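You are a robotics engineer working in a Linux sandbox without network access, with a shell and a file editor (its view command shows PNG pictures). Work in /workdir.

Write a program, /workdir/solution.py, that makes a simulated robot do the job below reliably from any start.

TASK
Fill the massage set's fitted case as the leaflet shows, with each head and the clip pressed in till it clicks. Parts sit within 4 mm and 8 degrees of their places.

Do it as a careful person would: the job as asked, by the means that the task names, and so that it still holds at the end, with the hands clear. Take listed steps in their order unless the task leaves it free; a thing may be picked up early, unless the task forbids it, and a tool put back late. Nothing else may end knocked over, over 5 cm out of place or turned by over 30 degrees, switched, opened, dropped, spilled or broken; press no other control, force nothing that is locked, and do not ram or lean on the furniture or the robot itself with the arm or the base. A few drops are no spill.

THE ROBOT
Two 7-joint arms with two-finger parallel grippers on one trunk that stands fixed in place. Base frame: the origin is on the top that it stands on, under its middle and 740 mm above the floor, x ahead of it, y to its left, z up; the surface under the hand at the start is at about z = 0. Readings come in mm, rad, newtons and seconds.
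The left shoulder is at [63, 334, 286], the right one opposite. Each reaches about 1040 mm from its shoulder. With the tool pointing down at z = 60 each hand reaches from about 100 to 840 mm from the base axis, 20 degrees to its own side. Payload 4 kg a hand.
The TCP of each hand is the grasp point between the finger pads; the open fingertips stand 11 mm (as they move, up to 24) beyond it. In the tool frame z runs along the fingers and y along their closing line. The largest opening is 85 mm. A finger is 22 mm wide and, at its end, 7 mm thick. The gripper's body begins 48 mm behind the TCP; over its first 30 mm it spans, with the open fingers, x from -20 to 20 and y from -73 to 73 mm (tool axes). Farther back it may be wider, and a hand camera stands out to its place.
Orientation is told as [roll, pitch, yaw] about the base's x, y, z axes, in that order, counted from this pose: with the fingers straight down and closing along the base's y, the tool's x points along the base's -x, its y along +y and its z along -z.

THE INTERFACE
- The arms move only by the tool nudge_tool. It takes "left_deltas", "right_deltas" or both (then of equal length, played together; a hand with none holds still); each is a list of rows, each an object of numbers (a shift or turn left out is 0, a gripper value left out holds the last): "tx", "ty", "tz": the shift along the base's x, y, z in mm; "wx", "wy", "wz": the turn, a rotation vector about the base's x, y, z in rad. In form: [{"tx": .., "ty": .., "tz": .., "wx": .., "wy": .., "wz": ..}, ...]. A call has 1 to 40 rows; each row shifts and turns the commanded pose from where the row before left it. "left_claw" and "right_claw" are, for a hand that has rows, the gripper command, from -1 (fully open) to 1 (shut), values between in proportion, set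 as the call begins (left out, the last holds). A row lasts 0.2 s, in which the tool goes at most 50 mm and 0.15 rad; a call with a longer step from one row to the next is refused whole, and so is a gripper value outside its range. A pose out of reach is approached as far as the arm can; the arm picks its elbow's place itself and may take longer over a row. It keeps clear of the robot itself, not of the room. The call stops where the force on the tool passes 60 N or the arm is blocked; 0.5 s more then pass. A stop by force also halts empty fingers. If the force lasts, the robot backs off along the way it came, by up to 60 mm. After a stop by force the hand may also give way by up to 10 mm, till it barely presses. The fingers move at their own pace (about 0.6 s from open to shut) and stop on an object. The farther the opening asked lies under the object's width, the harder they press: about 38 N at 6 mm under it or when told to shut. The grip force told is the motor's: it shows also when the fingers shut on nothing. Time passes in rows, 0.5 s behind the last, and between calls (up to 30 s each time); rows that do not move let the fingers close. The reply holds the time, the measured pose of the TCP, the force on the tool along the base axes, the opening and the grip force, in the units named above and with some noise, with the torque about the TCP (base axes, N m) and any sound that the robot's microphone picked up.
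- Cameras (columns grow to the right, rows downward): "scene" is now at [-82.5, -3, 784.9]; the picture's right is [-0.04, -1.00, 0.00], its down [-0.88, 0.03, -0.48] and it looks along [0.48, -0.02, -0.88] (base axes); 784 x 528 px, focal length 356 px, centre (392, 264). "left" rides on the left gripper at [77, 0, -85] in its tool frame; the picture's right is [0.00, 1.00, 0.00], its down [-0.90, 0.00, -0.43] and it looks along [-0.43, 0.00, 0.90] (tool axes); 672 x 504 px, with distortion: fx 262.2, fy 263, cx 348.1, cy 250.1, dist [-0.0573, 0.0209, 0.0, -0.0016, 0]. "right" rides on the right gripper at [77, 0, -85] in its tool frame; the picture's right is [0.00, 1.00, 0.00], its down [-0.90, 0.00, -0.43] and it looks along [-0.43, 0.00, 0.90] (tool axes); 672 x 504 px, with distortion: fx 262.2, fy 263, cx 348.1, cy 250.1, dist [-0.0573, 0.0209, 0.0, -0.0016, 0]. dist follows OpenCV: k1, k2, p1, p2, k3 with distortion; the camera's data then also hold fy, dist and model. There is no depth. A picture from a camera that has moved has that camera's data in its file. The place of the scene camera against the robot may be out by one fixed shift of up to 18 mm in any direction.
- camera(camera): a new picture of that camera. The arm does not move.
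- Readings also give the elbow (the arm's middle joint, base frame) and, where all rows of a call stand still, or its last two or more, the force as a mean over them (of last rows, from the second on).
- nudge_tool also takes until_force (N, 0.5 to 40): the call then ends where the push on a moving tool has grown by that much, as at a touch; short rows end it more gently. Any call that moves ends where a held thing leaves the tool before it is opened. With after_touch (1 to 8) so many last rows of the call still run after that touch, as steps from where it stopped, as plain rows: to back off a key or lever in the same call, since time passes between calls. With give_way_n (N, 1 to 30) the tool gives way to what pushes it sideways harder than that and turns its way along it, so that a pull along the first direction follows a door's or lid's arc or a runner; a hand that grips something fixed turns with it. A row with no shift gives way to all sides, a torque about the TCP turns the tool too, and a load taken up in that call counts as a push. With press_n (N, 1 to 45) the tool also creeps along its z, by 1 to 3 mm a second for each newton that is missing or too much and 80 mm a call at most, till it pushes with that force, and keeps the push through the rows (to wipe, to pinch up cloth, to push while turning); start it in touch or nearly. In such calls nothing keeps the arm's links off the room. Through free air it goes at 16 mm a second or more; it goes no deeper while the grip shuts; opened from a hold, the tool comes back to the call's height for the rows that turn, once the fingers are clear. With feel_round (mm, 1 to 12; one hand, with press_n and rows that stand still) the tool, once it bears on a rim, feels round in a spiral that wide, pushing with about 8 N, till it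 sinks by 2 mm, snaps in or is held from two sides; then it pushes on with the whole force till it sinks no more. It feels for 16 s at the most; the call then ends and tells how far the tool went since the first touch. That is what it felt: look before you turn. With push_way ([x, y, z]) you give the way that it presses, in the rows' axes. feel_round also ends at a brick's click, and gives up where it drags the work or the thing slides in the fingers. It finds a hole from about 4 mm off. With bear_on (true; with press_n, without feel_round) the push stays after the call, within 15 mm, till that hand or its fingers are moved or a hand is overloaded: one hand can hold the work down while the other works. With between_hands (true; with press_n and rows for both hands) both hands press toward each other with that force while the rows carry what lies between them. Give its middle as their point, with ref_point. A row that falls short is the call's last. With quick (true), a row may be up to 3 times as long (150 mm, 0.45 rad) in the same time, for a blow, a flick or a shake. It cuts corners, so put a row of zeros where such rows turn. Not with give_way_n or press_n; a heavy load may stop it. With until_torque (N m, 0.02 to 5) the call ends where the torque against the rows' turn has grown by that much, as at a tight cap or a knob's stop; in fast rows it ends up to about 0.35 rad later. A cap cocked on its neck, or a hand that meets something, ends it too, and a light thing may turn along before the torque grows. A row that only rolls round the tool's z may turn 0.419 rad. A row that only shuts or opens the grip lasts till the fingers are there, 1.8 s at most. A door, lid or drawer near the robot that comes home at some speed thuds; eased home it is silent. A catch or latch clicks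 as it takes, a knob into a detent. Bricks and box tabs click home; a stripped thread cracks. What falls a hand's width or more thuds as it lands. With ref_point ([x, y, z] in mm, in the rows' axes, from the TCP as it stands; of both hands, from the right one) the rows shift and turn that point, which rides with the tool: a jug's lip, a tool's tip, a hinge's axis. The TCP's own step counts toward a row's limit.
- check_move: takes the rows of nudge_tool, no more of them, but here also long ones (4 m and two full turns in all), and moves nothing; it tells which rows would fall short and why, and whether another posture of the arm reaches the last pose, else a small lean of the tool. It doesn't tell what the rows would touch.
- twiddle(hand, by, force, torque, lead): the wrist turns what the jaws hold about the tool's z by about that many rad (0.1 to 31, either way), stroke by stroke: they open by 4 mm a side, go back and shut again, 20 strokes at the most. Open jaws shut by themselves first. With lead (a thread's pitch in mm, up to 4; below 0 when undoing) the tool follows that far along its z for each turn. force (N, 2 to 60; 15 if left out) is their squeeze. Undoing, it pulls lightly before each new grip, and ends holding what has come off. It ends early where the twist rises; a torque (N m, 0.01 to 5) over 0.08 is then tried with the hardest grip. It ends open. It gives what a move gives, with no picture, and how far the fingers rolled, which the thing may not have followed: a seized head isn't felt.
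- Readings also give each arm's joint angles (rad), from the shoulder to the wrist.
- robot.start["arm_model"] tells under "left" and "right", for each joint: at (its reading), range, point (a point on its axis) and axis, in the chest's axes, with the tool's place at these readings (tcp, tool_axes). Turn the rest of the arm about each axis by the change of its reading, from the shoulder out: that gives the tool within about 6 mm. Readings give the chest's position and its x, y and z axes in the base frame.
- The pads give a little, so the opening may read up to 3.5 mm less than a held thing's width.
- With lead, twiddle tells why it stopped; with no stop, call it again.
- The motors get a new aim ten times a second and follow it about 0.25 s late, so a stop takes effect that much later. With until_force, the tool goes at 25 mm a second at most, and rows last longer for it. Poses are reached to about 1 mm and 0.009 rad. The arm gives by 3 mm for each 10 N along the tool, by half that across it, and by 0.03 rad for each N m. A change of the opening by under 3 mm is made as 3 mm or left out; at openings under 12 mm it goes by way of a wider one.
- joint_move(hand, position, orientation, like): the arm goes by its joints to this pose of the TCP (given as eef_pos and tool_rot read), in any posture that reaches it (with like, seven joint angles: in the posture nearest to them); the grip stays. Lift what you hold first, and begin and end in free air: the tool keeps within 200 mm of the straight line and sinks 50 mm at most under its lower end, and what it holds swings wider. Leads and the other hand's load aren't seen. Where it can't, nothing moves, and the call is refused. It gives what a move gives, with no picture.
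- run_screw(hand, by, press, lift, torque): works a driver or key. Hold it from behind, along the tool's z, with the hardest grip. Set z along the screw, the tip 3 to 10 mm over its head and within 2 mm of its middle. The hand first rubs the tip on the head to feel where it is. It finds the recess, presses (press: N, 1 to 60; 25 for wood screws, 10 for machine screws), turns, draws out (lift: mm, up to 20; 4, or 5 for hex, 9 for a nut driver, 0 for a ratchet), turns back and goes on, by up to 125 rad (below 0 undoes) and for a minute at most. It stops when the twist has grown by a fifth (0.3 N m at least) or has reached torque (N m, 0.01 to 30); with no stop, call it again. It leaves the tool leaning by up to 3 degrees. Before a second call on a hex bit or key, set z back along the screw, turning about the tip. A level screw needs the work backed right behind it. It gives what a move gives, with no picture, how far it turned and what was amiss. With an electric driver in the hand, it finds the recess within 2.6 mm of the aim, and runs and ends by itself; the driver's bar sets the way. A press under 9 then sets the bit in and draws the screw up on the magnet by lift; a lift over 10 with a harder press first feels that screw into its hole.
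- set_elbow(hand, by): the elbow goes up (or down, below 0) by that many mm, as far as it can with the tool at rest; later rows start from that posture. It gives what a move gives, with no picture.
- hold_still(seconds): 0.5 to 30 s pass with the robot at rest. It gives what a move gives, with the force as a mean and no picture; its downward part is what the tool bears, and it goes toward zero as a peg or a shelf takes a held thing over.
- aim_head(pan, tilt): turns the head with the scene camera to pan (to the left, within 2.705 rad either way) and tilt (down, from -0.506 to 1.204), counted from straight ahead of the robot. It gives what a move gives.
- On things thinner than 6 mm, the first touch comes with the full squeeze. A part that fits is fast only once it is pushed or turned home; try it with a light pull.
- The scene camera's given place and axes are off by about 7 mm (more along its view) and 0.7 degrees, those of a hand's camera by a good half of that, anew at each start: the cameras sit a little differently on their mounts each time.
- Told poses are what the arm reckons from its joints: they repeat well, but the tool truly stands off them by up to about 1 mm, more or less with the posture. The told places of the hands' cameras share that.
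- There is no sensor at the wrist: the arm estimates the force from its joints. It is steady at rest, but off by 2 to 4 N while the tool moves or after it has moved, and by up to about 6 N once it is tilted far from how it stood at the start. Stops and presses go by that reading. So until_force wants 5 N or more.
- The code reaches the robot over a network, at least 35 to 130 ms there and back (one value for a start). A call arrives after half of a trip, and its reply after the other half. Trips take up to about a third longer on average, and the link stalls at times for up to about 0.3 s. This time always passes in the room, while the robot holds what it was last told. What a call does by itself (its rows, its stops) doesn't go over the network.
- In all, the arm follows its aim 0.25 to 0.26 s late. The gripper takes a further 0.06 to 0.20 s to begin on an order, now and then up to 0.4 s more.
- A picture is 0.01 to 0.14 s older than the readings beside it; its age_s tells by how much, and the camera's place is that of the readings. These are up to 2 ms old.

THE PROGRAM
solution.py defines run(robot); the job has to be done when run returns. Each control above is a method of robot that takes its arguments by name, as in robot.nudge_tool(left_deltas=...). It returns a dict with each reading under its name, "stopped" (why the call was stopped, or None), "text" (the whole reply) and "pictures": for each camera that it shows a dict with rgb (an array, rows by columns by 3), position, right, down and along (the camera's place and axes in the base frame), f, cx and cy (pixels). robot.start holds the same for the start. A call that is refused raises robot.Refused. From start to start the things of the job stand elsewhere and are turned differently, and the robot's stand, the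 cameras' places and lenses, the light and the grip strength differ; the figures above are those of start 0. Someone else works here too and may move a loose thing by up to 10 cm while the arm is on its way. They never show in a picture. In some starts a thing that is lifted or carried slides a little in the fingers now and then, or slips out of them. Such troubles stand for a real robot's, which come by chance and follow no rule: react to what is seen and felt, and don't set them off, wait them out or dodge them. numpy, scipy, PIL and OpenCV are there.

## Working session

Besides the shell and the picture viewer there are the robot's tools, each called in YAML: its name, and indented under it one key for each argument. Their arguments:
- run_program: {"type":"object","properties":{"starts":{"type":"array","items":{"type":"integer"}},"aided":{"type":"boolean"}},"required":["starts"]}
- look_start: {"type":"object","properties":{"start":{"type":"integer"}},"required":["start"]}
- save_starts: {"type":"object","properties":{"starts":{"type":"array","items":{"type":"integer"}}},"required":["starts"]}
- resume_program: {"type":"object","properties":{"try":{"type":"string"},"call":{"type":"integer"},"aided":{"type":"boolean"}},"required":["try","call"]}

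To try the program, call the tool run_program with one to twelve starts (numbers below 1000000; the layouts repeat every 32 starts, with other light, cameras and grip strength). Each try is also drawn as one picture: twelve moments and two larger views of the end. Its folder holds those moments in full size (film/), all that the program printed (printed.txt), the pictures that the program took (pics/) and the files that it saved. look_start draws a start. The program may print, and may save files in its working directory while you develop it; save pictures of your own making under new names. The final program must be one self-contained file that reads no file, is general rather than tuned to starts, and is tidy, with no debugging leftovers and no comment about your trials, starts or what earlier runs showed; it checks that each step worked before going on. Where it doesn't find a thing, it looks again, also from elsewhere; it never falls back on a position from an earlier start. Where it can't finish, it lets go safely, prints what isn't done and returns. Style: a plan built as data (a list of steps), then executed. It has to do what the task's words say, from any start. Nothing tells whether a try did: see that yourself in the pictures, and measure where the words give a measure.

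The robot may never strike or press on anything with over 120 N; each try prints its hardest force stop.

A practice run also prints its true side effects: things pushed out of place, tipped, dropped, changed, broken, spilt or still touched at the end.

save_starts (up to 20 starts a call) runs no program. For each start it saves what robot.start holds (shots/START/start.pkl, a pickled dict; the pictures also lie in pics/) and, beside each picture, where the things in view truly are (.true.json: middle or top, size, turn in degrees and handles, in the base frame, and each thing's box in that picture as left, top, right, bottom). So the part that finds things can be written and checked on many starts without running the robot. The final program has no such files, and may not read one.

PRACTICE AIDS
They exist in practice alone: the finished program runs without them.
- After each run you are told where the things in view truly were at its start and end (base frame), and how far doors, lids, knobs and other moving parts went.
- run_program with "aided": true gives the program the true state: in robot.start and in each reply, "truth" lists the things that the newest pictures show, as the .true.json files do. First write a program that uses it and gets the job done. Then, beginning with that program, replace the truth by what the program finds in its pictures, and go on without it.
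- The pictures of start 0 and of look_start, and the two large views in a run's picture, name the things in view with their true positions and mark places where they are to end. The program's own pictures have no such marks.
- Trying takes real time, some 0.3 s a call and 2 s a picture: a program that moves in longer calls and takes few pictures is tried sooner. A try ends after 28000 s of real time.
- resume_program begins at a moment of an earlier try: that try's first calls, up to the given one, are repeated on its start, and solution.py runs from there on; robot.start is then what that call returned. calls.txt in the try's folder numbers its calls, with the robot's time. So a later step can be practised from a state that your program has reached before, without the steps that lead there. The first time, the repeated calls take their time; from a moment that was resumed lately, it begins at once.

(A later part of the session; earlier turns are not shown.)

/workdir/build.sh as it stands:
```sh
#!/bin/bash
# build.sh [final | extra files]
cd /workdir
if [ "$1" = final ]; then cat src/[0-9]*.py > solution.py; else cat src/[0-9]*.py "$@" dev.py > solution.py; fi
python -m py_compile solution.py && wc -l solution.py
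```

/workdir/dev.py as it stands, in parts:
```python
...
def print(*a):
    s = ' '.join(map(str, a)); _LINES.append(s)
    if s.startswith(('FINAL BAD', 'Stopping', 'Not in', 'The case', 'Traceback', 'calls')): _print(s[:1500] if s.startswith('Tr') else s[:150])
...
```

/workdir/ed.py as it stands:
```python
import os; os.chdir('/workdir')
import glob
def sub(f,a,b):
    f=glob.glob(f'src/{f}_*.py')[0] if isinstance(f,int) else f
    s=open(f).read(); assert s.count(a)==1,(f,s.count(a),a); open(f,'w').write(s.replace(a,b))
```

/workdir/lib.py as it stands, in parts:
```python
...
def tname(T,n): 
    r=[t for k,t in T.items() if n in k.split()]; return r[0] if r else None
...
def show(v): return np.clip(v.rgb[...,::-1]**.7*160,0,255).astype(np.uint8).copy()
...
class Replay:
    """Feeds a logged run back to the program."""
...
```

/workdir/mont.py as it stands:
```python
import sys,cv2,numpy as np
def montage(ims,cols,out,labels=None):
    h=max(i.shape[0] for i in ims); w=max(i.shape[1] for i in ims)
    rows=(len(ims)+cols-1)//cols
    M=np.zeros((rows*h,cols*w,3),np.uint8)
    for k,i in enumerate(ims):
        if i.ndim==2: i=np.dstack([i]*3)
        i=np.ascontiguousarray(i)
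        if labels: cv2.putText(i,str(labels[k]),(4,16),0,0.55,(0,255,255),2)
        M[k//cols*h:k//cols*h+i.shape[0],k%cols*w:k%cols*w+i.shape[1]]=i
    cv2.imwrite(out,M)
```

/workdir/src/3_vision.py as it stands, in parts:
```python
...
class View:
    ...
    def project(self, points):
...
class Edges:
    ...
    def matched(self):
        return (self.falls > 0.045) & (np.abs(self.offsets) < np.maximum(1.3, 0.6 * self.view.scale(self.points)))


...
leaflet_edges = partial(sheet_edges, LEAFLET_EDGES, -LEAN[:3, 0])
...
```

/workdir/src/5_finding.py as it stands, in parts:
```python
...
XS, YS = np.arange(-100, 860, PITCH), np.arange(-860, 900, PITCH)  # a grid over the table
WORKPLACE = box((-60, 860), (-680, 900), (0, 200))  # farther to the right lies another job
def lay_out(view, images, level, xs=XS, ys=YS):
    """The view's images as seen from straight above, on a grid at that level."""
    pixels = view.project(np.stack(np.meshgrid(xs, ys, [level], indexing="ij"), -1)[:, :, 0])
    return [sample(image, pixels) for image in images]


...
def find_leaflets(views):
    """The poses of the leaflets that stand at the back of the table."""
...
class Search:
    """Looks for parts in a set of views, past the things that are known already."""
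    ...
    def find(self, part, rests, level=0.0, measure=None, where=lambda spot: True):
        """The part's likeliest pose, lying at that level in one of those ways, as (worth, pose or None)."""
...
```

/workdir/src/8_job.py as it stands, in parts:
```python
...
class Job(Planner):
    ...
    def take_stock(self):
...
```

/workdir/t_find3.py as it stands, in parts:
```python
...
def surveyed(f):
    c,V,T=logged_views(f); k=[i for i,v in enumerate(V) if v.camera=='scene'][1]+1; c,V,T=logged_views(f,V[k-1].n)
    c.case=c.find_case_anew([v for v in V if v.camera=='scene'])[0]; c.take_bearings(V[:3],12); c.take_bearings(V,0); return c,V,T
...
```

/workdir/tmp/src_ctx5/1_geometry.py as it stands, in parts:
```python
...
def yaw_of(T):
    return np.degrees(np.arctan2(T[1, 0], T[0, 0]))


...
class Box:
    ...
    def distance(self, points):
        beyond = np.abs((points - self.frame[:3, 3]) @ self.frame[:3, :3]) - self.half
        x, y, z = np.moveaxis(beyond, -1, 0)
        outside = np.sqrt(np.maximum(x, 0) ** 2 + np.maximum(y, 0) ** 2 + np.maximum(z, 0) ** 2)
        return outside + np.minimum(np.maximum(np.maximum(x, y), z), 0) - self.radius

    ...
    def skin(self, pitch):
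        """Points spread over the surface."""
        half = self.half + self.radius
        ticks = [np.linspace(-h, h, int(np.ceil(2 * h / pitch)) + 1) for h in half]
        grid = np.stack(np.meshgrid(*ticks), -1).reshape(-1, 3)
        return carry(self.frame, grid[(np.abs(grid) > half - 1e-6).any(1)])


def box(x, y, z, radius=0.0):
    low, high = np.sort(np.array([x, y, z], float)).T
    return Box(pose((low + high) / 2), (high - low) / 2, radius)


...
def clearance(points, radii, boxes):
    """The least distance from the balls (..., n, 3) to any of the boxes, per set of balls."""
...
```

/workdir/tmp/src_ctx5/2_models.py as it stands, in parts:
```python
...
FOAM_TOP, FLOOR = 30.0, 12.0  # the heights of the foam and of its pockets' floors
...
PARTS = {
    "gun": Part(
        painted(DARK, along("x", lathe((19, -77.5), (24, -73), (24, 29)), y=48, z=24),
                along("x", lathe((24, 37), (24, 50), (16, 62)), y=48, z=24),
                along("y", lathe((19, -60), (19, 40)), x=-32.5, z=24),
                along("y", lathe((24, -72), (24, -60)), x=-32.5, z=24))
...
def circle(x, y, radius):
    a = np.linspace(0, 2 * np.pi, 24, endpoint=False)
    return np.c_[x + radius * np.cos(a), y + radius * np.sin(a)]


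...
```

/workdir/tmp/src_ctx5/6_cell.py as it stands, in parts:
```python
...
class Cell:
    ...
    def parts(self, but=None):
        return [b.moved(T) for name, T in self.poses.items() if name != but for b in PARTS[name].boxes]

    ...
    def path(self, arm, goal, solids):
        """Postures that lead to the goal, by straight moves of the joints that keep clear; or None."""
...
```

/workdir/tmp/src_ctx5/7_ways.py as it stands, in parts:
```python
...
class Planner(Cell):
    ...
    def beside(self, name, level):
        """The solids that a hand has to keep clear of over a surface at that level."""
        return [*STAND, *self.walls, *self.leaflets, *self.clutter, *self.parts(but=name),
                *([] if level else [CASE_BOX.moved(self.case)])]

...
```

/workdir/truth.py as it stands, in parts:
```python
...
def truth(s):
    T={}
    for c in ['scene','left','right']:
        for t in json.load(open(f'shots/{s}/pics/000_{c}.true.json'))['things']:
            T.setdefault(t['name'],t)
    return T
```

```bash
cd /workdir && python brief.py 020; cat truth.py; python - <<'E'
from lib import *
for s in range(22):
    try: T=truth(s)
    except Exception as e: print(s,e); continue
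    c=T['fitted case']['centre']; ys=[tname(T,n)['centre'][1] for n in PARTS if tname(T,n)]; xs=[tname(T,n)['centre'][0] for n in PARTS if tname(T,n)]
    o={k:t['centre'][1]-c[1] for k,t in T.items() if not any(n in k.split() for n in PARTS) and k not in('fitted case','leaflet')}
    print(s,c[:2],len(ys),'y',min(ys),max(ys),'rel',min(ys)-c[1],max(ys)-c[1],'x',min(xs),max(xs),o)
E
```

```text
020_start19 stock []
   clip[75: L0 x R1 b27.5 round[-0.4,-1.6,-0.2] snap p24
   ball[115: R30 x L0 b18.2 snap p24
   flat[151: R1 x L1 b15.9 snap p24
   bullet[185: R0 x refused L1 b18.2 snap p24
   fork[222: R0 x L0 snap b13.8 p24
   cushion[257: R0 x L0 b18.3 snap p24
   wedge[292: L0 x R0 b17.8 snap p24
   dome[334: L1 x R1 b17.2 snap p24
   FINAL OK worst 2.0 unseen 0
   calls 470 clock 855.2 real 697 cpu 100
020_start32 stock []
   clip[72: R0 x L0 b15.4 snap p24
   ball[112: R15 x L0 b16.7 snap p24
   flat[151: L30 x refused R1 snap b16.0 p24
   bullet[193: L0 x R0 b16.7 snap p24
   fork[230: R15 x L2 refused b27.7 round[0.5,0.0,-5.1] snap p24
   cushion[271: R15 x L1 b28.1 round[-0.5,0.6,-9.8] snap p24
   wedge[312: R15 x L0 b19.9 snap p24
   dome[351: R15 x L1 b18.2 snap p24
   battery[389: L0 <the battery is not where it was> FIND[397 found [ 1.4  1.1 -2.8] tilt0 z0.0 L7 L0 b22.9 round[0.2,1.3,-10.9] Lt h0.2 Lt h0.2
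   FINAL OK worst 2.6 unseen 0
   calls 502 clock 971.1 real 711 cpu 96
020_start45 stock []
   clip[73: R0 x L1 b13.4 snap p24
   ball[110: R16 x L0 b18.3 snap p24
   flat[146: R0 x L1 b18.6 snap p24
   bullet[180: R0 <the bullet is not where it was> FIND[187 found [-0.  -0.3  2.4] tilt90 z-5.0 R0 x L2 b18.9 snap p24
   fork[234: L0 x R1 b16.9 snap p24
   cushion[276: R0 x thud <the right arm did not get through: stopped (right hand): the held thing left the> <the cushion slipped out of the fingers> FIND[287 found [-0.1 -0.9  2. ] tilt77 z-11.0 L1 x refused R0 b19.5 snap p24
   wedge[339: L0 x R1 b18.6 snap p24
   dome[377: L1 x R1 b18.9 snap p24
   FINAL OK worst 1.8 unseen 0
   calls 513 clock 975.0 real 735 cpu 107
020_start47 stock []
   clip[79: R0 x L1 b14.5 snap p24
   ball[116: R15 x L2 b16.0 snap p24
   flat[152: R12 x L1 b17.5 snap p24
   bullet[188: L15 x R1 b27.0 round[-0.3,-0.4,-7.2] snap p24
   fork[227: L15 x R1 b27.7 round[-0.4,-1.3,-10.4] snap p24
   cushion[265: R0 x L0 b28.0 round[-1.3,2.4,-11.3] snap p24
   wedge[303: L0 x R1 b21.9 snap p24
   dome[343: L15 x refused R0 b28.4 round[-1.0,-2.6,-11.4] snap p24
   FINAL OK worst 1.5 unseen 0
   calls 476 clock 877.8 real 697 cpu 104
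020_start48 stock []
   clip[72: R0 x L1 b13.7 snap p24
   ball[111: R15 x L1 b16.7 snap p24
   flat[147: L0 x R0 b18.2 snap p24
   bullet[186: L0 x R1 b18.4 snap p24
   fork[224: L0 x R1 b19.7 snap p24
   cushion[261: L0 x R0 b18.5 snap p24
   wedge[301: R0 x L1 b18.0 snap p24
   dome[340: R15 x thud <the right arm did not get through: stopped (right hand): the held thing left the> <the dome slipped out of the fingers> FIND[352 found [0.2 0.3 1.3] tilt81 z-5.0 L9 x refused R2 b27.8 round[0.2,0.4,-6.1] snap p24
   FINAL OK worst 2.4 unseen 0
   calls 497 clock 932.7 real 697 cpu 101
020_start50 stock []
   clip[77: R15 x L1 b13.7 snap p24
   ball[114: R15 x L0 b18.2 snap p24
   flat[150: L0 x refused R2 b17.9 snap p24
   bullet[192: L0 x R2 b26.3 round[-0.2,-0.5,-5.8] snap p24
   fork[232: L0 x R1 b28.6 round[-1.1,-3.0,-11.7] snap p24
   cushion[273: L0 x refused R1 b27.2 round[-0.3,-0.5,-6.3] snap p24
   wedge[313: L0 x refused R1 b27.9 round[-0.8,-2.1,-11.9] snap p24
   dome[355: L9 x R1 b27.5 round[-0.1,0.1,-9.7] snap p24
   FINAL OK worst 2.1 unseen 0
   calls 488 clock 919.6 real 711 cpu 98
import json,glob
def truth(s):
    T={}
    for c in ['scene','left','right']:
        for t in json.load(open(f'shots/{s}/pics/000_{c}.true.json'))['things']:
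            T.setdefault(t['name'],t)
    return T
0 [253.0, -145.0] 12 y -627.0 350.0 rel -482.0 495.0 x 176.0 611.0 {'bulb cage': -530.0, 'pink shade': -530.0}
1 [370.0, 70.0] 12 y -405.0 426.0 rel -475.0 356.0 x 98.0 587.0 {'bulb cage': -545.0}
2 [346.0, 140.0] 12 y -349.0 477.0 rel -489.0 337.0 x 32.0 548.0 {'bulb cage': -565.0}
3 [382.0, 188.0] 12 y -269.0 612.0 rel -457.0 424.0 x 103.0 612.0 {'bulb cage': -563.0, 'pink shade': -563.0}
4 [389.0, 209.0] 12 y -248.0 612.0 rel -457.0 403.0 x 133.0 672.0 {'bulb cage': -584.0, 'pink shade': -584.0}
5 [384.0, 136.0] 12 y -320.0 596.0 rel -456.0 460.0 x 76.0 595.0 {'bulb cage': -561.0}
6 [350.0, 237.0] 12 y -244.0 611.0 rel -481.0 374.0 x 100.0 547.0 {'bulb cage': -562.0}
7 [370.0, -130.0] 12 y -570.0 187.0 rel -440.0 317.0 x 110.0 484.0 {'bulb cage': -545.0}
8 [324.0, 207.0] 12 y -236.0 593.0 rel -443.0 386.0 x 69.0 596.0 {'bulb cage': -532.0, 'pink shade': -532.0}
9 [397.0, 163.0] 12 y -325.0 569.0 rel -488.0 406.0 x 61.0 666.0 {'bulb cage': -588.0, 'pink shade': -588.0}
10 [320.0, 55.0] 12 y -410.0 544.0 rel -465.0 489.0 x 152.0 609.0 {'bulb cage': -480.0}
11 [353.0, 105.0] 12 y -351.0 468.0 rel -456.0 363.0 x 89.0 571.0 {'bulb cage': -530.0}
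12 [388.0, 72.0] 12 y -352.0 494.0 rel -424.0 422.0 x 72.0 601.0 {'bulb cage': -547.0}
13 [385.0, 83.0] 12 y -359.0 442.0 rel -442.0 359.0 x 106.0 512.0 {'bulb cage': -558.0}
14 [323.0, 281.0] 12 y -298.0 608.0 rel -579.0 327.0 x 106.0 579.0 {'bulb cage': -656.0}
15 [394.0, 170.0] 12 y -262.0 608.0 rel -432.0 438.0 x 140.0 609.0 {'bulb cage': -545.0}
16 [380.0, 105.0] 12 y -392.0 486.0 rel -497.0 381.0 x 107.0 561.0 {'bulb cage': -580.0}
17 [278.0, 122.0] 12 y -411.0 460.0 rel -533.0 338.0 x 117.0 553.0 {'bulb cage': -597.0}
18 [333.0, 158.0] 12 y -344.0 558.0 rel -502.0 400.0 x 45.0 549.0 {'bulb cage': -583.0}
19 [391.0, 169.0] 12 y -281.0 553.0 rel -450.0 384.0 x 125.0 542.0 {'bulb cage': -544.0, 'pink shade': -544.0}
20 [367.0, -33.0] 12 y -549.0 416.0 rel -516.0 449.0 x 206.0 648.0 {'bulb cage': -542.0, 'pink shade': -542.0}
21 [375.0, 88.0] 12 y -420.0 450.0 rel -508.0 362.0 x 143.0 651.0 {}
```

```bash
cd /workdir && python - <<'E'
from ed import sub
sub(5,'''WORKPLACE = box((-60, 860), (-680, 900), (0, 200))  # farther to the right lies another job
''','')
sub(5,'''    def find(self, part, rests, level=0.0, measure=None, where=lambda spot: True):
        """The part's likeliest pose, lying at that level in one of those ways, as (worth, pose or None)."""
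''','''    def find(self, part, rests, level, measure, where):
        """The part's likeliest pose, lying at that level in one of those ways, as (worth, pose or None).

        `where` tells whether a spot comes into question, and `measure` fits the part to the views.
        """
''')
sub(5,'''            if WORKPLACE.distance(spot) < 0 and where(spot) and all(np.linalg.norm(spot - s) > 25 for s in spots):
''','''            if where(spot) and all(np.linalg.norm(spot - other) > 25 for other in spots):
''')
sub(5,'''        measure = measure or partial(fit_part, others=self.others)
''','')
sub(6,'''    def scenery(self):
''','''    def in_workplace(self, point):
        """Whether the point is on the table, and not among the things of the job to the right."""
        return point[0] > -60 and point[1] > self.case[1, 3] - 700

    def scenery(self):
''')
sub(6,'''        points = np.array(list(product(range(30, 760, 30), range(-680, 800, 30), [15])), float)
''','''        ys = np.arange(min(self.case[1, 3] - 620, -680), 800, 30)
        points = np.array(list(product(range(30, 760, 30), ys, [15])), float)
''')
sub(8,'''            worth, T = search.find(PARTS[name], PARTS[name].rests[:1])
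''','''            measure = partial(fit_part, others=search.others)
            worth, T = search.find(PARTS[name], PARTS[name].rests[:1], 0, measure, self.in_workplace)
''')
sub(8,'''        return max(above.find(part, part.rests, FOAM_TOP, measure, self.over_case),
                   above.find(part, part.rests, FLOOR + 4, measure, lambda spot: case.distance(spot) < part.size),
                   beside.find(part, part.rests, 0, measure, lambda spot: clearance(spot[None], 0, strange) > 0),
                   key=lambda option: option[0])
''','''        places = [(above, FOAM_TOP, self.over_case),
                  (above, FLOOR + 4, lambda spot: case.distance(spot) < part.size),
                  (beside, 0, lambda spot: self.in_workplace(spot) and clearance(spot[None], 0, strange) > 0)]
        return max((search.find(part, part.rests, level, measure, where) for search, level, where in places),
                   key=lambda option: option[0])
''')
sub(8,'''"""The part's likeliest pose on the table, on the foam or in a pocket, as (worth, pose or None)."""''','''"""The part's likeliest pose on the foam, half in or on the case, or on the table; as in Search.find."""''')
E
./build.sh
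```

```text
2018 solution.py
```

run_program:
  starts: [35,37,38,39,52,43]
  aided: true

```text
start 35: the program ran to its end; ended at 870 s after 476 calls; force stops 0; side effects: none; picture: runs/021_start35/film.png
truly, at the start (base frame, mm): fitted case middle [382.0, 188.0, 15.0], turned -95.0 degrees; display massage gun middle [239.0, 510.0, 24.0], turned 30.0 degrees; battery pack middle [487.0, 612.0, 18.0], turned -55.0 degrees; charger middle [103.0, -249.0, 32.0], turned 73.0 degrees; oil bottle middle [308.0, -198.0, 38.0], turned -51.0 degrees; ball head middle [299.0, -77.0, 16.0], turned 140.0 degrees; flat head middle [212.0, 173.0, 15.0], turned 83.0 degrees; bullet head middle [205.0, -239.0, 12.0], turned 20.0 degrees; fork head middle [475.0, -158.0, 10.0], turned -114.0 degrees; cushion head middle [577.0, -177.0, 18.0], turned -7.0 degrees; wedge head middle [612.0, -255.0, 11.0], turned 151.0 degrees; dome head middle [324.0, -269.0, 14.0], turned -160.0 degrees; holding clip middle [425.0, 435.0, 10.0], turned -6.0 degrees; leaflet middle [640.0, 173.0, 133.0], turned -92.0 degrees; bulb cage middle [365.0, -375.0, 38.0], turned -90.0 degrees
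truly, at the end (base frame, mm): fitted case middle [382.0, 188.0, 15.0], turned -95.0 degrees; display massage gun middle [360.0, 268.0, 36.0], turned -94.0 degrees; battery pack middle [329.0, 150.0, 30.0], turned -95.0 degrees; charger middle [292.0, 71.0, 44.0], turned -95.0 degrees; oil bottle middle [365.0, 63.0, 50.0], turned -71.0 degrees; ball head middle [476.0, 333.0, 45.0], turned -95.0 degrees; flat head middle [472.0, 282.0, 38.0], turned 170.0 degrees; bullet head middle [468.0, 231.0, 46.0], turned 177.0 degrees; fork head middle [463.0, 181.0, 45.0], turned 86.0 degrees; cushion head middle [459.0, 130.0, 41.0], turned 175.0 degrees; wedge head middle [455.0, 79.0, 45.0], turned 85.0 degrees; dome head middle [451.0, 29.0, 38.0], turned -94.0 degrees; holding clip middle [346.0, 303.0, 39.0], turned 85.0 degrees; leaflet middle [640.0, 173.0, 133.0], turned -92.0 degrees; bulb cage middle [365.0, -375.0, 38.0], turned -90.0 degrees; bulb cage middle [365.0, -465.0, 38.0], turned -90.0 degrees
The case is filled.
calls 476 clock 870.1 real 669 cpu 97

start 37: the program ran to its end; ended at 888 s after 485 calls; force stops 0; side effects: none; picture: runs/021_start37/film.png
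truly, at the start (base frame, mm): fitted case middle [384.0, 136.0, 15.0], turned -90.0 degrees; display massage gun middle [76.0, 175.0, 24.0], turned -101.0 degrees; battery pack middle [343.0, 596.0, 18.0], turned -143.0 degrees; charger middle [327.0, -100.0, 32.0], turned 126.0 degrees; oil bottle middle [595.0, -309.0, 38.0], turned -68.0 degrees; ball head middle [539.0, -175.0, 16.0], turned -158.0 degrees; flat head middle [454.0, -233.0, 15.0], turned 43.0 degrees; bullet head middle [98.0, -51.0, 12.0], turned -111.0 degrees; fork head middle [343.0, -196.0, 10.0], turned 53.0 degrees; cushion head middle [472.0, -320.0, 18.0], turned -105.0 degrees; wedge head middle [336.0, -307.0, 11.0], turned -92.0 degrees; dome head middle [208.0, -171.0, 14.0], turned -107.0 degrees; holding clip middle [475.0, 455.0, 10.0], turned 111.0 degrees; bulb cage middle [365.0, -425.0, 38.0], turned -90.0 degrees; leaflet middle [631.0, 94.0, 133.0], turned -86.0 degrees; bulb cage middle [365.0, -515.0, 38.0], turned -90.0 degrees
truly, at the end (base frame, mm): fitted case middle [384.0, 136.0, 15.0], turned -90.0 degrees; display massage gun middle [354.0, 217.0, 36.0], turned -91.0 degrees; battery pack middle [335.0, 93.0, 30.0], turned 90.0 degrees; charger middle [306.0, 9.0, 44.0], turned 91.0 degrees; oil bottle middle [381.0, 10.0, 50.0], turned -30.0 degrees; ball head middle [466.0, 289.0, 45.0], turned 178.0 degrees; flat head middle [466.0, 237.0, 38.0], turned 153.0 degrees; bullet head middle [466.0, 187.0, 46.0], turned -5.0 degrees; fork head middle [466.0, 136.0, 45.0], turned 91.0 degrees; cushion head middle [467.0, 85.0, 41.0], turned 180.0 degrees; wedge head middle [467.0, 34.0, 45.0], turned 90.0 degrees; dome head middle [467.0, -17.0, 38.0],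 turned 179.0 degrees; holding clip middle [339.0, 247.0, 39.0], turned 91.0 degrees; leaflet middle [631.0, 94.0, 133.0], turned -86.0 degrees
The case is filled.
calls 485 clock 887.8 real 687 cpu 107

start 38: the program ran to its end; ended at 776 s after 397 calls; force stops 0; side effects: none; picture: runs/021_start38/film.png
truly, at the start (base frame, mm): fitted case middle [350.0, 237.0, 15.0], turned -87.0 degrees; display massage gun middle [189.0, 611.0, 24.0], turned 127.0 degrees; battery pack middle [517.0, 533.0, 18.0], turned -92.0 degrees; charger middle [475.0, -146.0, 32.0], turned -139.0 degrees; oil bottle middle [316.0, -244.0, 38.0], turned -123.0 degrees; ball head middle [139.0, -102.0, 16.0], turned -175.0 degrees; flat head middle [369.0, -117.0, 15.0], turned 162.0 degrees; bullet head middle [260.0, -129.0, 12.0], turned 140.0 degrees; fork head middle [436.0, -27.0, 10.0], turned 144.0 degrees; cushion head middle [547.0, -223.0, 18.0], turned 111.0 degrees; wedge head middle [300.0, -32.0, 11.0], turned 41.0 degrees; dome head middle [241.0, -219.0, 14.0], turned -24.0 degrees; holding clip middle [100.0, 223.0, 10.0], turned -89.0 degrees; leaflet middle [586.0, 220.0, 133.0], turned -90.0 degrees; bulb cage middle [315.0, -325.0, 38.0], turned -90.0 degrees; bulb cage middle [315.0, -415.0, 38.0], turned -90.0 degrees
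truly, at the end (base frame, mm): fitted case middle [350.0, 237.0, 15.0], turned -87.0 degrees; display massage gun middle [318.0, 313.0, 36.0], turned -87.0 degrees; battery pack middle [517.0, 533.0, 18.0], turned -92.0 degrees; charger middle [475.0, -146.0, 32.0], turned -139.0 degrees; oil bottle middle [316.0, -244.0, 38.0], turned -123.0 degrees; ball head middle [425.0, 393.0, 45.0], turned -132.0 degrees; flat head middle [427.0, 343.0, 38.0], turned -93.0 degrees; bullet head middle [429.0, 292.0, 46.0], turned -179.0 degrees; fork head middle [432.0, 241.0, 45.0], turned 93.0 degrees; cushion head middle [434.0, 190.0, 41.0], turned -178.0 degrees; wedge head middle [436.0, 139.0, 45.0], turned 92.0 degrees; dome head middle [439.0, 88.0, 38.0], turned -176.0 degrees; holding clip middle [300.0, 347.0, 39.0], turned 92.0 degrees; pink shade middle [215.0, -325.0, 9.0], turned -90.0 degrees; bulb cage middle [315.0, -325.0, 38.0], turned -90.0 degrees; green shade middle [215.0, -420.0, 9.0], turned -90.0 degrees
Stopping: there is no way on for the battery.
Not in the case: battery, charger, bottle.
FINAL BAD ['battery', 'charger', 'bottle'] gun 3.1/0/0 clip 0.9/0/1 ball 1.6/0/0 flat 0.5/1/0 bullet 0.3/1/0 fork 0.3/1/0 cushion 0.7/1/0 wedge 1.3/0/
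calls 397 clock 763.8 real 643 cpu 132

start 39: the program ran to its end; ended at 921 s after 494 calls; force stops 0; side effects: none; picture: runs/021_start39/film.png
truly, at the start (base frame, mm): fitted case middle [370.0, -130.0, 15.0], turned -90.0 degrees; display massage gun middle [276.0, 187.0, 24.0], turned 86.0 degrees; battery pack middle [190.0, -90.0, 18.0], turned -4.0 degrees; charger middle [110.0, -570.0, 32.0], turned 168.0 degrees; oil bottle middle [444.0, -375.0, 38.0], turned -3.0 degrees; ball head middle [165.0, -242.0, 16.0], turned -152.0 degrees; flat head middle [448.0, -562.0, 15.0], turned -58.0 degrees; bullet head middle [225.0, -373.0, 12.0], turned 118.0 degrees; fork head middle [347.0, -523.0, 10.0], turned 151.0 degrees; cushion head middle [378.0, -414.0, 18.0], turned -45.0 degrees; wedge head middle [257.0, -552.0, 11.0], turned -1.0 degrees; dome head middle [189.0, -488.0, 14.0], turned -66.0 degrees; holding clip middle [484.0, 184.0, 10.0], turned -127.0 degrees; leaflet middle [631.0, -146.0, 133.0], turned -87.0 degrees; bulb cage middle [365.0, -675.0, 38.0], turned -90.0 degrees; bulb cage middle [365.0, -765.0, 38.0], turned -90.0 degrees
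truly, at the end (base frame, mm): fitted case middle [370.0, -130.0, 15.0], turned -90.0 degrees; display massage gun middle [343.0, -50.0, 36.0], turned -91.0 degrees; battery pack middle [321.0, -171.0, 30.0], turned 90.0 degrees; charger middle [291.0, -257.0, 44.0], turned -90.0 degrees; oil bottle middle [364.0, -254.0, 50.0], turned 21.0 degrees; ball head middle [452.0, 23.0, 45.0], turned -135.0 degrees; flat head middle [452.0, -28.0, 38.0], turned 138.0 degrees; bullet head middle [452.0, -80.0, 46.0], turned -172.0 degrees; fork head middle [452.0, -130.0, 45.0], turned 90.0 degrees; cushion head middle [452.0, -181.0, 41.0], turned 179.0 degrees; wedge head middle [452.0, -232.0, 45.0], turned 90.0 degrees; dome head middle [452.0, -283.0, 38.0], turned 167.0 degrees; holding clip middle [325.0, -18.0, 39.0], turned 90.0 degrees; leaflet middle [631.0, -146.0, 133.0], turned -87.0 degrees; bulb cage middle [365.0, -675.0, 38.0], turned -90.0 degrees
The case is filled.
calls 494 clock 920.6 real 695 cpu 102

start 52: the program ran to its end; ended at 909 s after 489 calls; force stops 0; side effects: none; picture: runs/021_start52/film.png
truly, at the start (base frame, mm): fitted case middle [367.0, -33.0, 15.0], turned -91.0 degrees; display massage gun middle [274.0, 342.0, 24.0], turned 143.0 degrees; battery pack middle [511.0, 416.0, 18.0], turned 127.0 degrees; charger middle [312.0, -418.0, 32.0], turned -179.0 degrees; oil bottle middle [518.0, -305.0, 38.0], turned 116.0 degrees; ball head middle [206.0, -432.0, 16.0], turned 23.0 degrees; flat head middle [458.0, -386.0, 15.0], turned -52.0 degrees; bullet head middle [525.0, -414.0, 12.0], turned -63.0 degrees; fork head middle [648.0, -417.0, 10.0], turned -60.0 degrees; cushion head middle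 [290.0, -362.0, 18.0], turned -168.0 degrees; wedge head middle [499.0, -549.0, 11.0], turned 40.0 degrees; dome head middle [248.0, -261.0, 14.0], turned 161.0 degrees; holding clip middle [497.0, 263.0, 10.0], turned 135.0 degrees; leaflet middle [620.0, -35.0, 133.0], turned -88.0 degrees; bulb cage middle [365.0, -575.0, 38.0], turned -90.0 degrees; bulb cage middle [365.0, -665.0, 38.0], turned -90.0 degrees
truly, at the end (base frame, mm): fitted case middle [367.0, -33.0, 15.0], turned -91.0 degrees; display massage gun middle [339.0, 48.0, 36.0], turned -91.0 degrees; battery pack middle [316.0, -74.0, 30.0], turned 89.0 degrees; charger middle [286.0, -158.0, 44.0], turned -91.0 degrees; oil bottle middle [359.0, -158.0, 50.0], turned 178.0 degrees; ball head middle [452.0, 119.0, 45.0], turned 135.0 degrees; flat head middle [451.0, 68.0, 38.0], turned 179.0 degrees; bullet head middle [450.0, 17.0, 46.0], turned 22.0 degrees; fork head middle [449.0, -34.0, 45.0], turned 89.0 degrees; cushion head middle [448.0, -85.0, 41.0], turned 89.0 degrees; wedge head middle [447.0, -136.0, 45.0], turned 89.0 degrees; dome head middle [447.0, -187.0, 38.0], turned -176.0 degrees; holding clip middle [324.0, 80.0, 39.0], turned 89.0 degrees; leaflet middle [620.0, -35.0, 133.0], turned -88.0 degrees; bulb cage middle [365.0, -575.0, 38.0], turned -90.0 degrees
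The case is filled.
calls 489 clock 909.2 real 680 cpu 104

start 43: the program ran to its end; ended at 954 s after 525 calls; force stops 0; side effects: none; picture: runs/021_start43/film.png
truly, at the start (base frame, mm): fitted case middle [353.0, 106.0, 15.0], turned -91.0 degrees; display massage gun middle [280.0, 468.0, 24.0], turned 40.0 degrees; battery pack middle [432.0, 467.0, 18.0], turned 175.0 degrees; charger middle [370.0, -351.0, 32.0], turned -70.0 degrees; oil bottle middle [270.0, -255.0, 38.0], turned 34.0 degrees; ball head middle [89.0, -230.0, 16.0], turned 0.0 degrees; flat head middle [303.0, -149.0, 15.0], turned -65.0 degrees; bullet head middle [571.0, -133.0, 12.0], turned 96.0 degrees; fork head middle [449.0, -147.0, 10.0], turned -74.0 degrees; cushion head middle [440.0, -232.0, 18.0], turned -91.0 degrees; wedge head middle [189.0, -251.0, 11.0], turned 1.0 degrees; dome head middle [158.0, -60.0, 14.0], turned 59.0 degrees; holding clip middle [448.0, 352.0, 10.0], turned -16.0 degrees; leaflet middle [628.0, 218.0, 133.0], turned -90.0 degrees; bulb cage middle [365.0, -425.0, 38.0], turned -90.0 degrees
truly, at the end (base frame, mm): fitted case middle [353.0, 108.0, 15.0], turned -92.0 degrees; display massage gun middle [328.0, 189.0, 36.0], turned -93.0 degrees; battery pack middle [303.0, 68.0, 30.0], turned 88.0 degrees; charger middle [273.0, -14.0, 44.0], turned -92.0 degrees; oil bottle middle [344.0, -18.0, 50.0], turned 87.0 degrees; ball head middle [439.0, 258.0, 45.0], turned -92.0 degrees; flat head middle [438.0, 208.0, 38.0], turned -156.0 degrees; bullet head middle [437.0, 157.0, 46.0], turned 179.0 degrees; fork head middle [435.0, 106.0, 45.0], turned 88.0 degrees; cushion head middle [434.0, 55.0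, 41.0], turned 179.0 degrees; wedge head middle [433.0, 3.0, 45.0], turned 88.0 degrees; dome head middle [431.0, -47.0, 38.0], turned 175.0 degrees; holding clip middle [311.0, 221.0, 39.0], turned 89.0 degrees; bulb cage middle [365.0, -425.0, 38.0], turned -90.0 degrees; leaflet middle [628.0, 218.0, 133.0], turned -90.0 degrees; bulb cage middle [365.0, -515.0, 38.0], turned -90.0 degrees
The case is filled.
calls 525 clock 953.5 real 702 cpu 104
```

```bash
cd /workdir && python brief.py 021 | grep -v "^   [a-z]*\[[0-9]*: [LR][0-9]* x \(refused \)\?[LR][0-9]* \(refused \)\?\(snap \)\?b[0-9.]* \(round[^ ]* \)\?\(snap \)\?p24$"; sed -n '/===== battery/,$p' runs/021_start38/dbg.txt | cut -c1-250; head -5 runs/021_start38/dbg.txt | cut -c1-250
```

```text
021_start35 stock []
   FINAL OK worst 3.1 unseen 0
   calls 476 clock 870.1 real 669 cpu 97
021_start37 stock []
   bullet[182: L15 <the bullet is not where it was> FIND[192 found [-0.   0.2  1.5] tilt90 z-1.0 L0 x R1 b18.2 snap p24
   FINAL OK worst 2.3 unseen 0
   calls 485 clock 887.8 real 687 cpu 107
021_start38 stock []
   battery[361: <the battery can't be taken from where it seems to lie> FIND[361 found [ 2.1 -2.3 -1.3] tilt0 z0.0 <there is no way on for the battery.> <battery, charger, bottle.>
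   FINAL BAD ['battery', 'charger', 'bottle'] gun 3.1/0/0 clip 0.9/0/1 ball 1.6/0/0 flat 0.5/1/0 bullet 0.3/1/0 fork 0.3/1/0 cushion 0.7/1/0 wedge 1.3/0/1 dome 1.1/1/0 battery 401.4/0/5 charger 321.3/0/52 bottle 357.9/0/0
   calls 397 clock 763.8 real 643 cpu 132
021_start39 stock []
   dome[347: R15 R15 touch L15 x R0 b18.1 snap p24
   FINAL OK worst 2.2 unseen 0
   calls 494 clock 920.6 real 695 cpu 102
021_start43 stock []
   gun[34: L15 L15 b15.1 Lt h0.5 Lt h3.3 p18 <the gun stands 3 mm too high> L0 L0 b14.2 round[1.6,2.8,-1.1] Lt h-0.3 Lt h-0.3 Rt h-0.4
   wedge[337: L15 <the wedge is not where it was> FIND[345 found [-0.2  0.6  1.5] tilt90 z0.0 L1 x R0 b17.8 snap p24
   FINAL OK worst 2.3 unseen 0
   calls 525 clock 953.5 real 702 cpu 104
021_start52 stock []
   bullet[187: R0 <the bullet is not where it was> FIND[194 found [-1.5 -0.2  2.5] tilt90 z-4.0 R0 x L1 b15.6 snap p24
   FINAL OK worst 1.6 unseen 0
   calls 489 clock 909.2 real 680 cpu 104
[361 693s] ===== battery
battery: the battery can't be taken from where it seems to lie
[361 693s] FIND AGAIN battery
[394 764s]  found [ 2.1 -2.3 -1.3] {'name': 'battery pack', 'centre': [517.0, 533.0, 18.0], 'size': [35.0, 92.0, 35.0], 'yaw': -92.0, 'tilt': 0, 'foot_top_z': [0.0, 35.0]}
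Stopping: there is no way on for the battery.
Not in the case: battery, charger, bottle.
FINAL BAD ['battery', 'charger', 'bottle'] gun 3.1/0/0 clip 0.9/0/1 ball 1.6/0/0 flat 0.5/1/0 bullet 0.3/1/0 fork 0.3/1/0 cushion 0.7/1/0 wedge 1.3/0/1 dome 1.1/1/0 battery 401.4/0/5 charger 321.3/0/52 bottle 357.9/0/0
calls 397 clock 763.8 real 643 cpu 132
[8 33s] park left
[35 90s] stock {'gun': 1, 'clip': 1, 'ball': 1, 'flat': 1, 'bullet': 1, 'fork': 1, 'cushion': 1, 'wedge': 1, 'dome': 2, 'battery': 3, 'charger': 1, 'bottle': 2} clutter 28
[35 90s] ===== gun
[35 90s] stroke left gun at [147. 588.  40.] lean 15 w 48 cost 3.2
[38 132s]  refit (0.78 n283 1.2/0.1) [ 1.8 -0.  -0.1]
```

View /workdir/runs/021_start38/film.png

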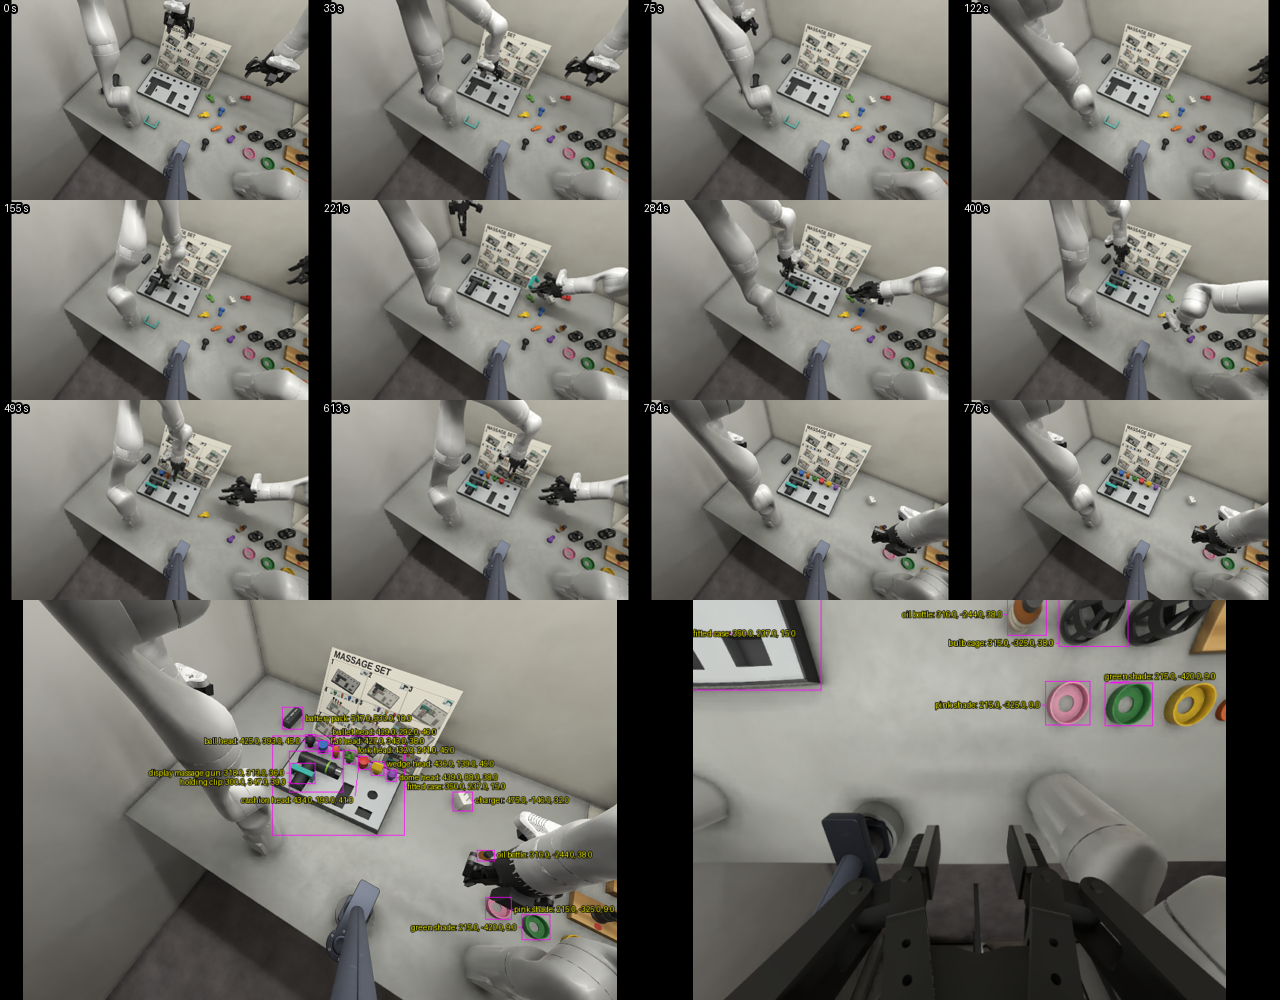

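```bash
cd /workdir && cat > t_stock.py <<'E'
# t_stock.py FOLDER : what take_stock makes of the logged survey
from t_find3 import *
def stocked(f):
    c,V,T=surveyed(f); j=Job(Replay(f)); j.case,j.fixes,j.walls,j.leaflets,j.latest=c.case,c.fixes,c.walls,c.leaflets,c.latest; j.arms=c.arms
    j.survey=lambda:V; j.take_stock(); return j,V,T
def plan_view(j,V):
    S=Search(V,[]); num=den=0
    for v,cl in zip(V,S.clear):
        r=lay_out(v,list(cv2.split(show(v).astype(np.float32)))+[cl],0); num=num+np.dstack(r[:3])*r[3][...,None]; den=den+r[3][...,None]
    im=cv2.resize((num/(den+1e-3)).astype(np.uint8),None,fx=2,fy=2)
    for b,col in [(b,(0,0,255)) for b in j.clutter]+[(b,(0,255,0)) for b in j.parts()]+[(b,(255,0,0)) for b in j.scenery()]:
        q=(b.skin(5000)[:,:2]-(XS[0],YS[0]))/2; cv2.polylines(im,[cv2.convexHull(q[:,::-1].round().astype(np.int32))],True,col)
    return im[::-1,::-1]
if __name__=='__main__':
    ims=[]
    for f in sys.argv[1:]:
        j,V,T=stocked(f); print(f,'back',j.walls[0].frame[0,3]-j.walls[0].half[0],'left',j.walls[1].frame[1,3]-j.walls[1].half[1]); ims.append(plan_view(j,V))
    montage(ims,2,'tmp/a.png')
E
python t_stock.py 021_start38 016_start6
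```

```text
021_start38 back 697.0 left 793.0
016_start6 back 693.0 left 793.0
```

View /workdir/tmp/a.png

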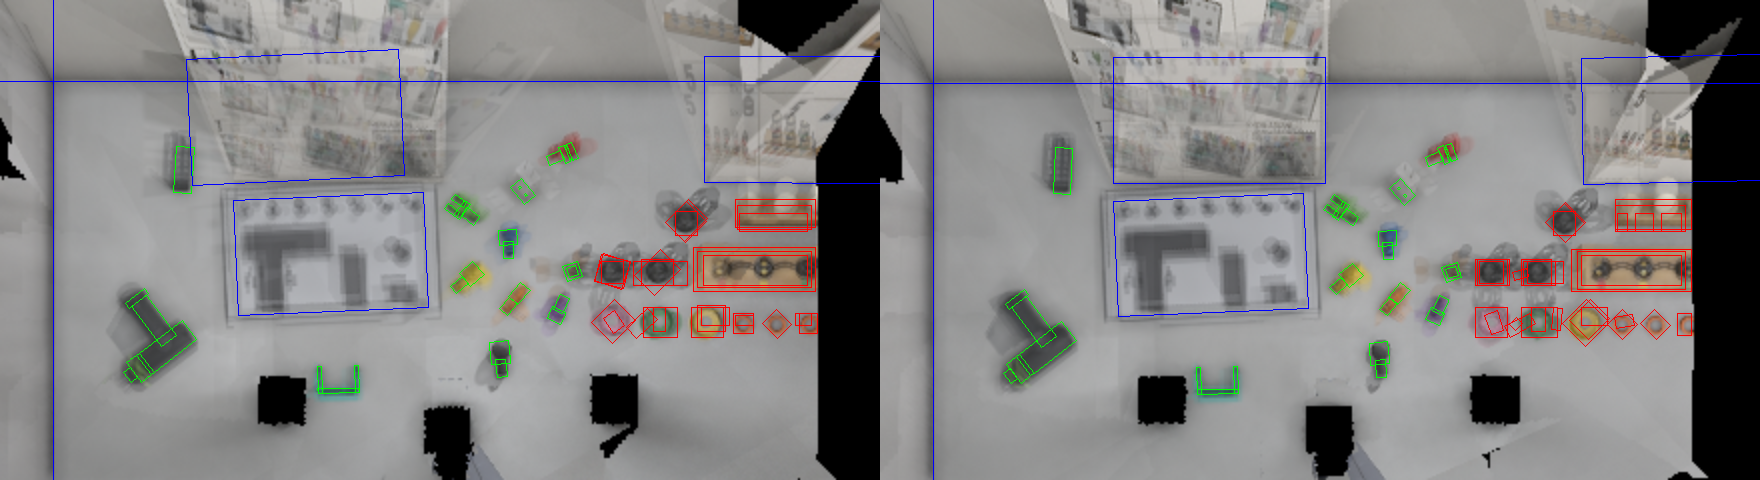

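```bash
cd /workdir && cat > tmp/l.py <<'E'
import sys; sys.path.insert(0,'/workdir')
from t_find3 import *
c,V,T=surveyed(sys.argv[1]); t=T['leaflet']; print(t); L=find_leaflets(V); print([(l[:2,3],yaw_of(l)) for l in L])
ims=[]
for v in V:
    im=show(v)
    for l in L:
        e=leaflet_edges(l,v,3)
        for q,m in zip(v.project(e.points),e.matched()): cv2.circle(im,tuple(np.round(q).astype(int)),3,(0,255,0) if m else (255,0,255),-1)
    ims.append(cv2.resize(im,(448,336)))
montage(ims,4,'tmp/a.png')
E
python tmp/l.py 021_start38
```

```text
{'name': 'leaflet', 'centre': [586.0, 220.0, 133.0], 'size': [420.0, 193.0, 265.0], 'yaw': -90.0, 'tilt': 0, 'foot_top_z': [0.0, 265.0]}
[(array([498.43, 301.63]), np.float64(2.8286546210650667)), (array([ 493.15, -721.19]), np.float64(-0.05882971742077327))]
```

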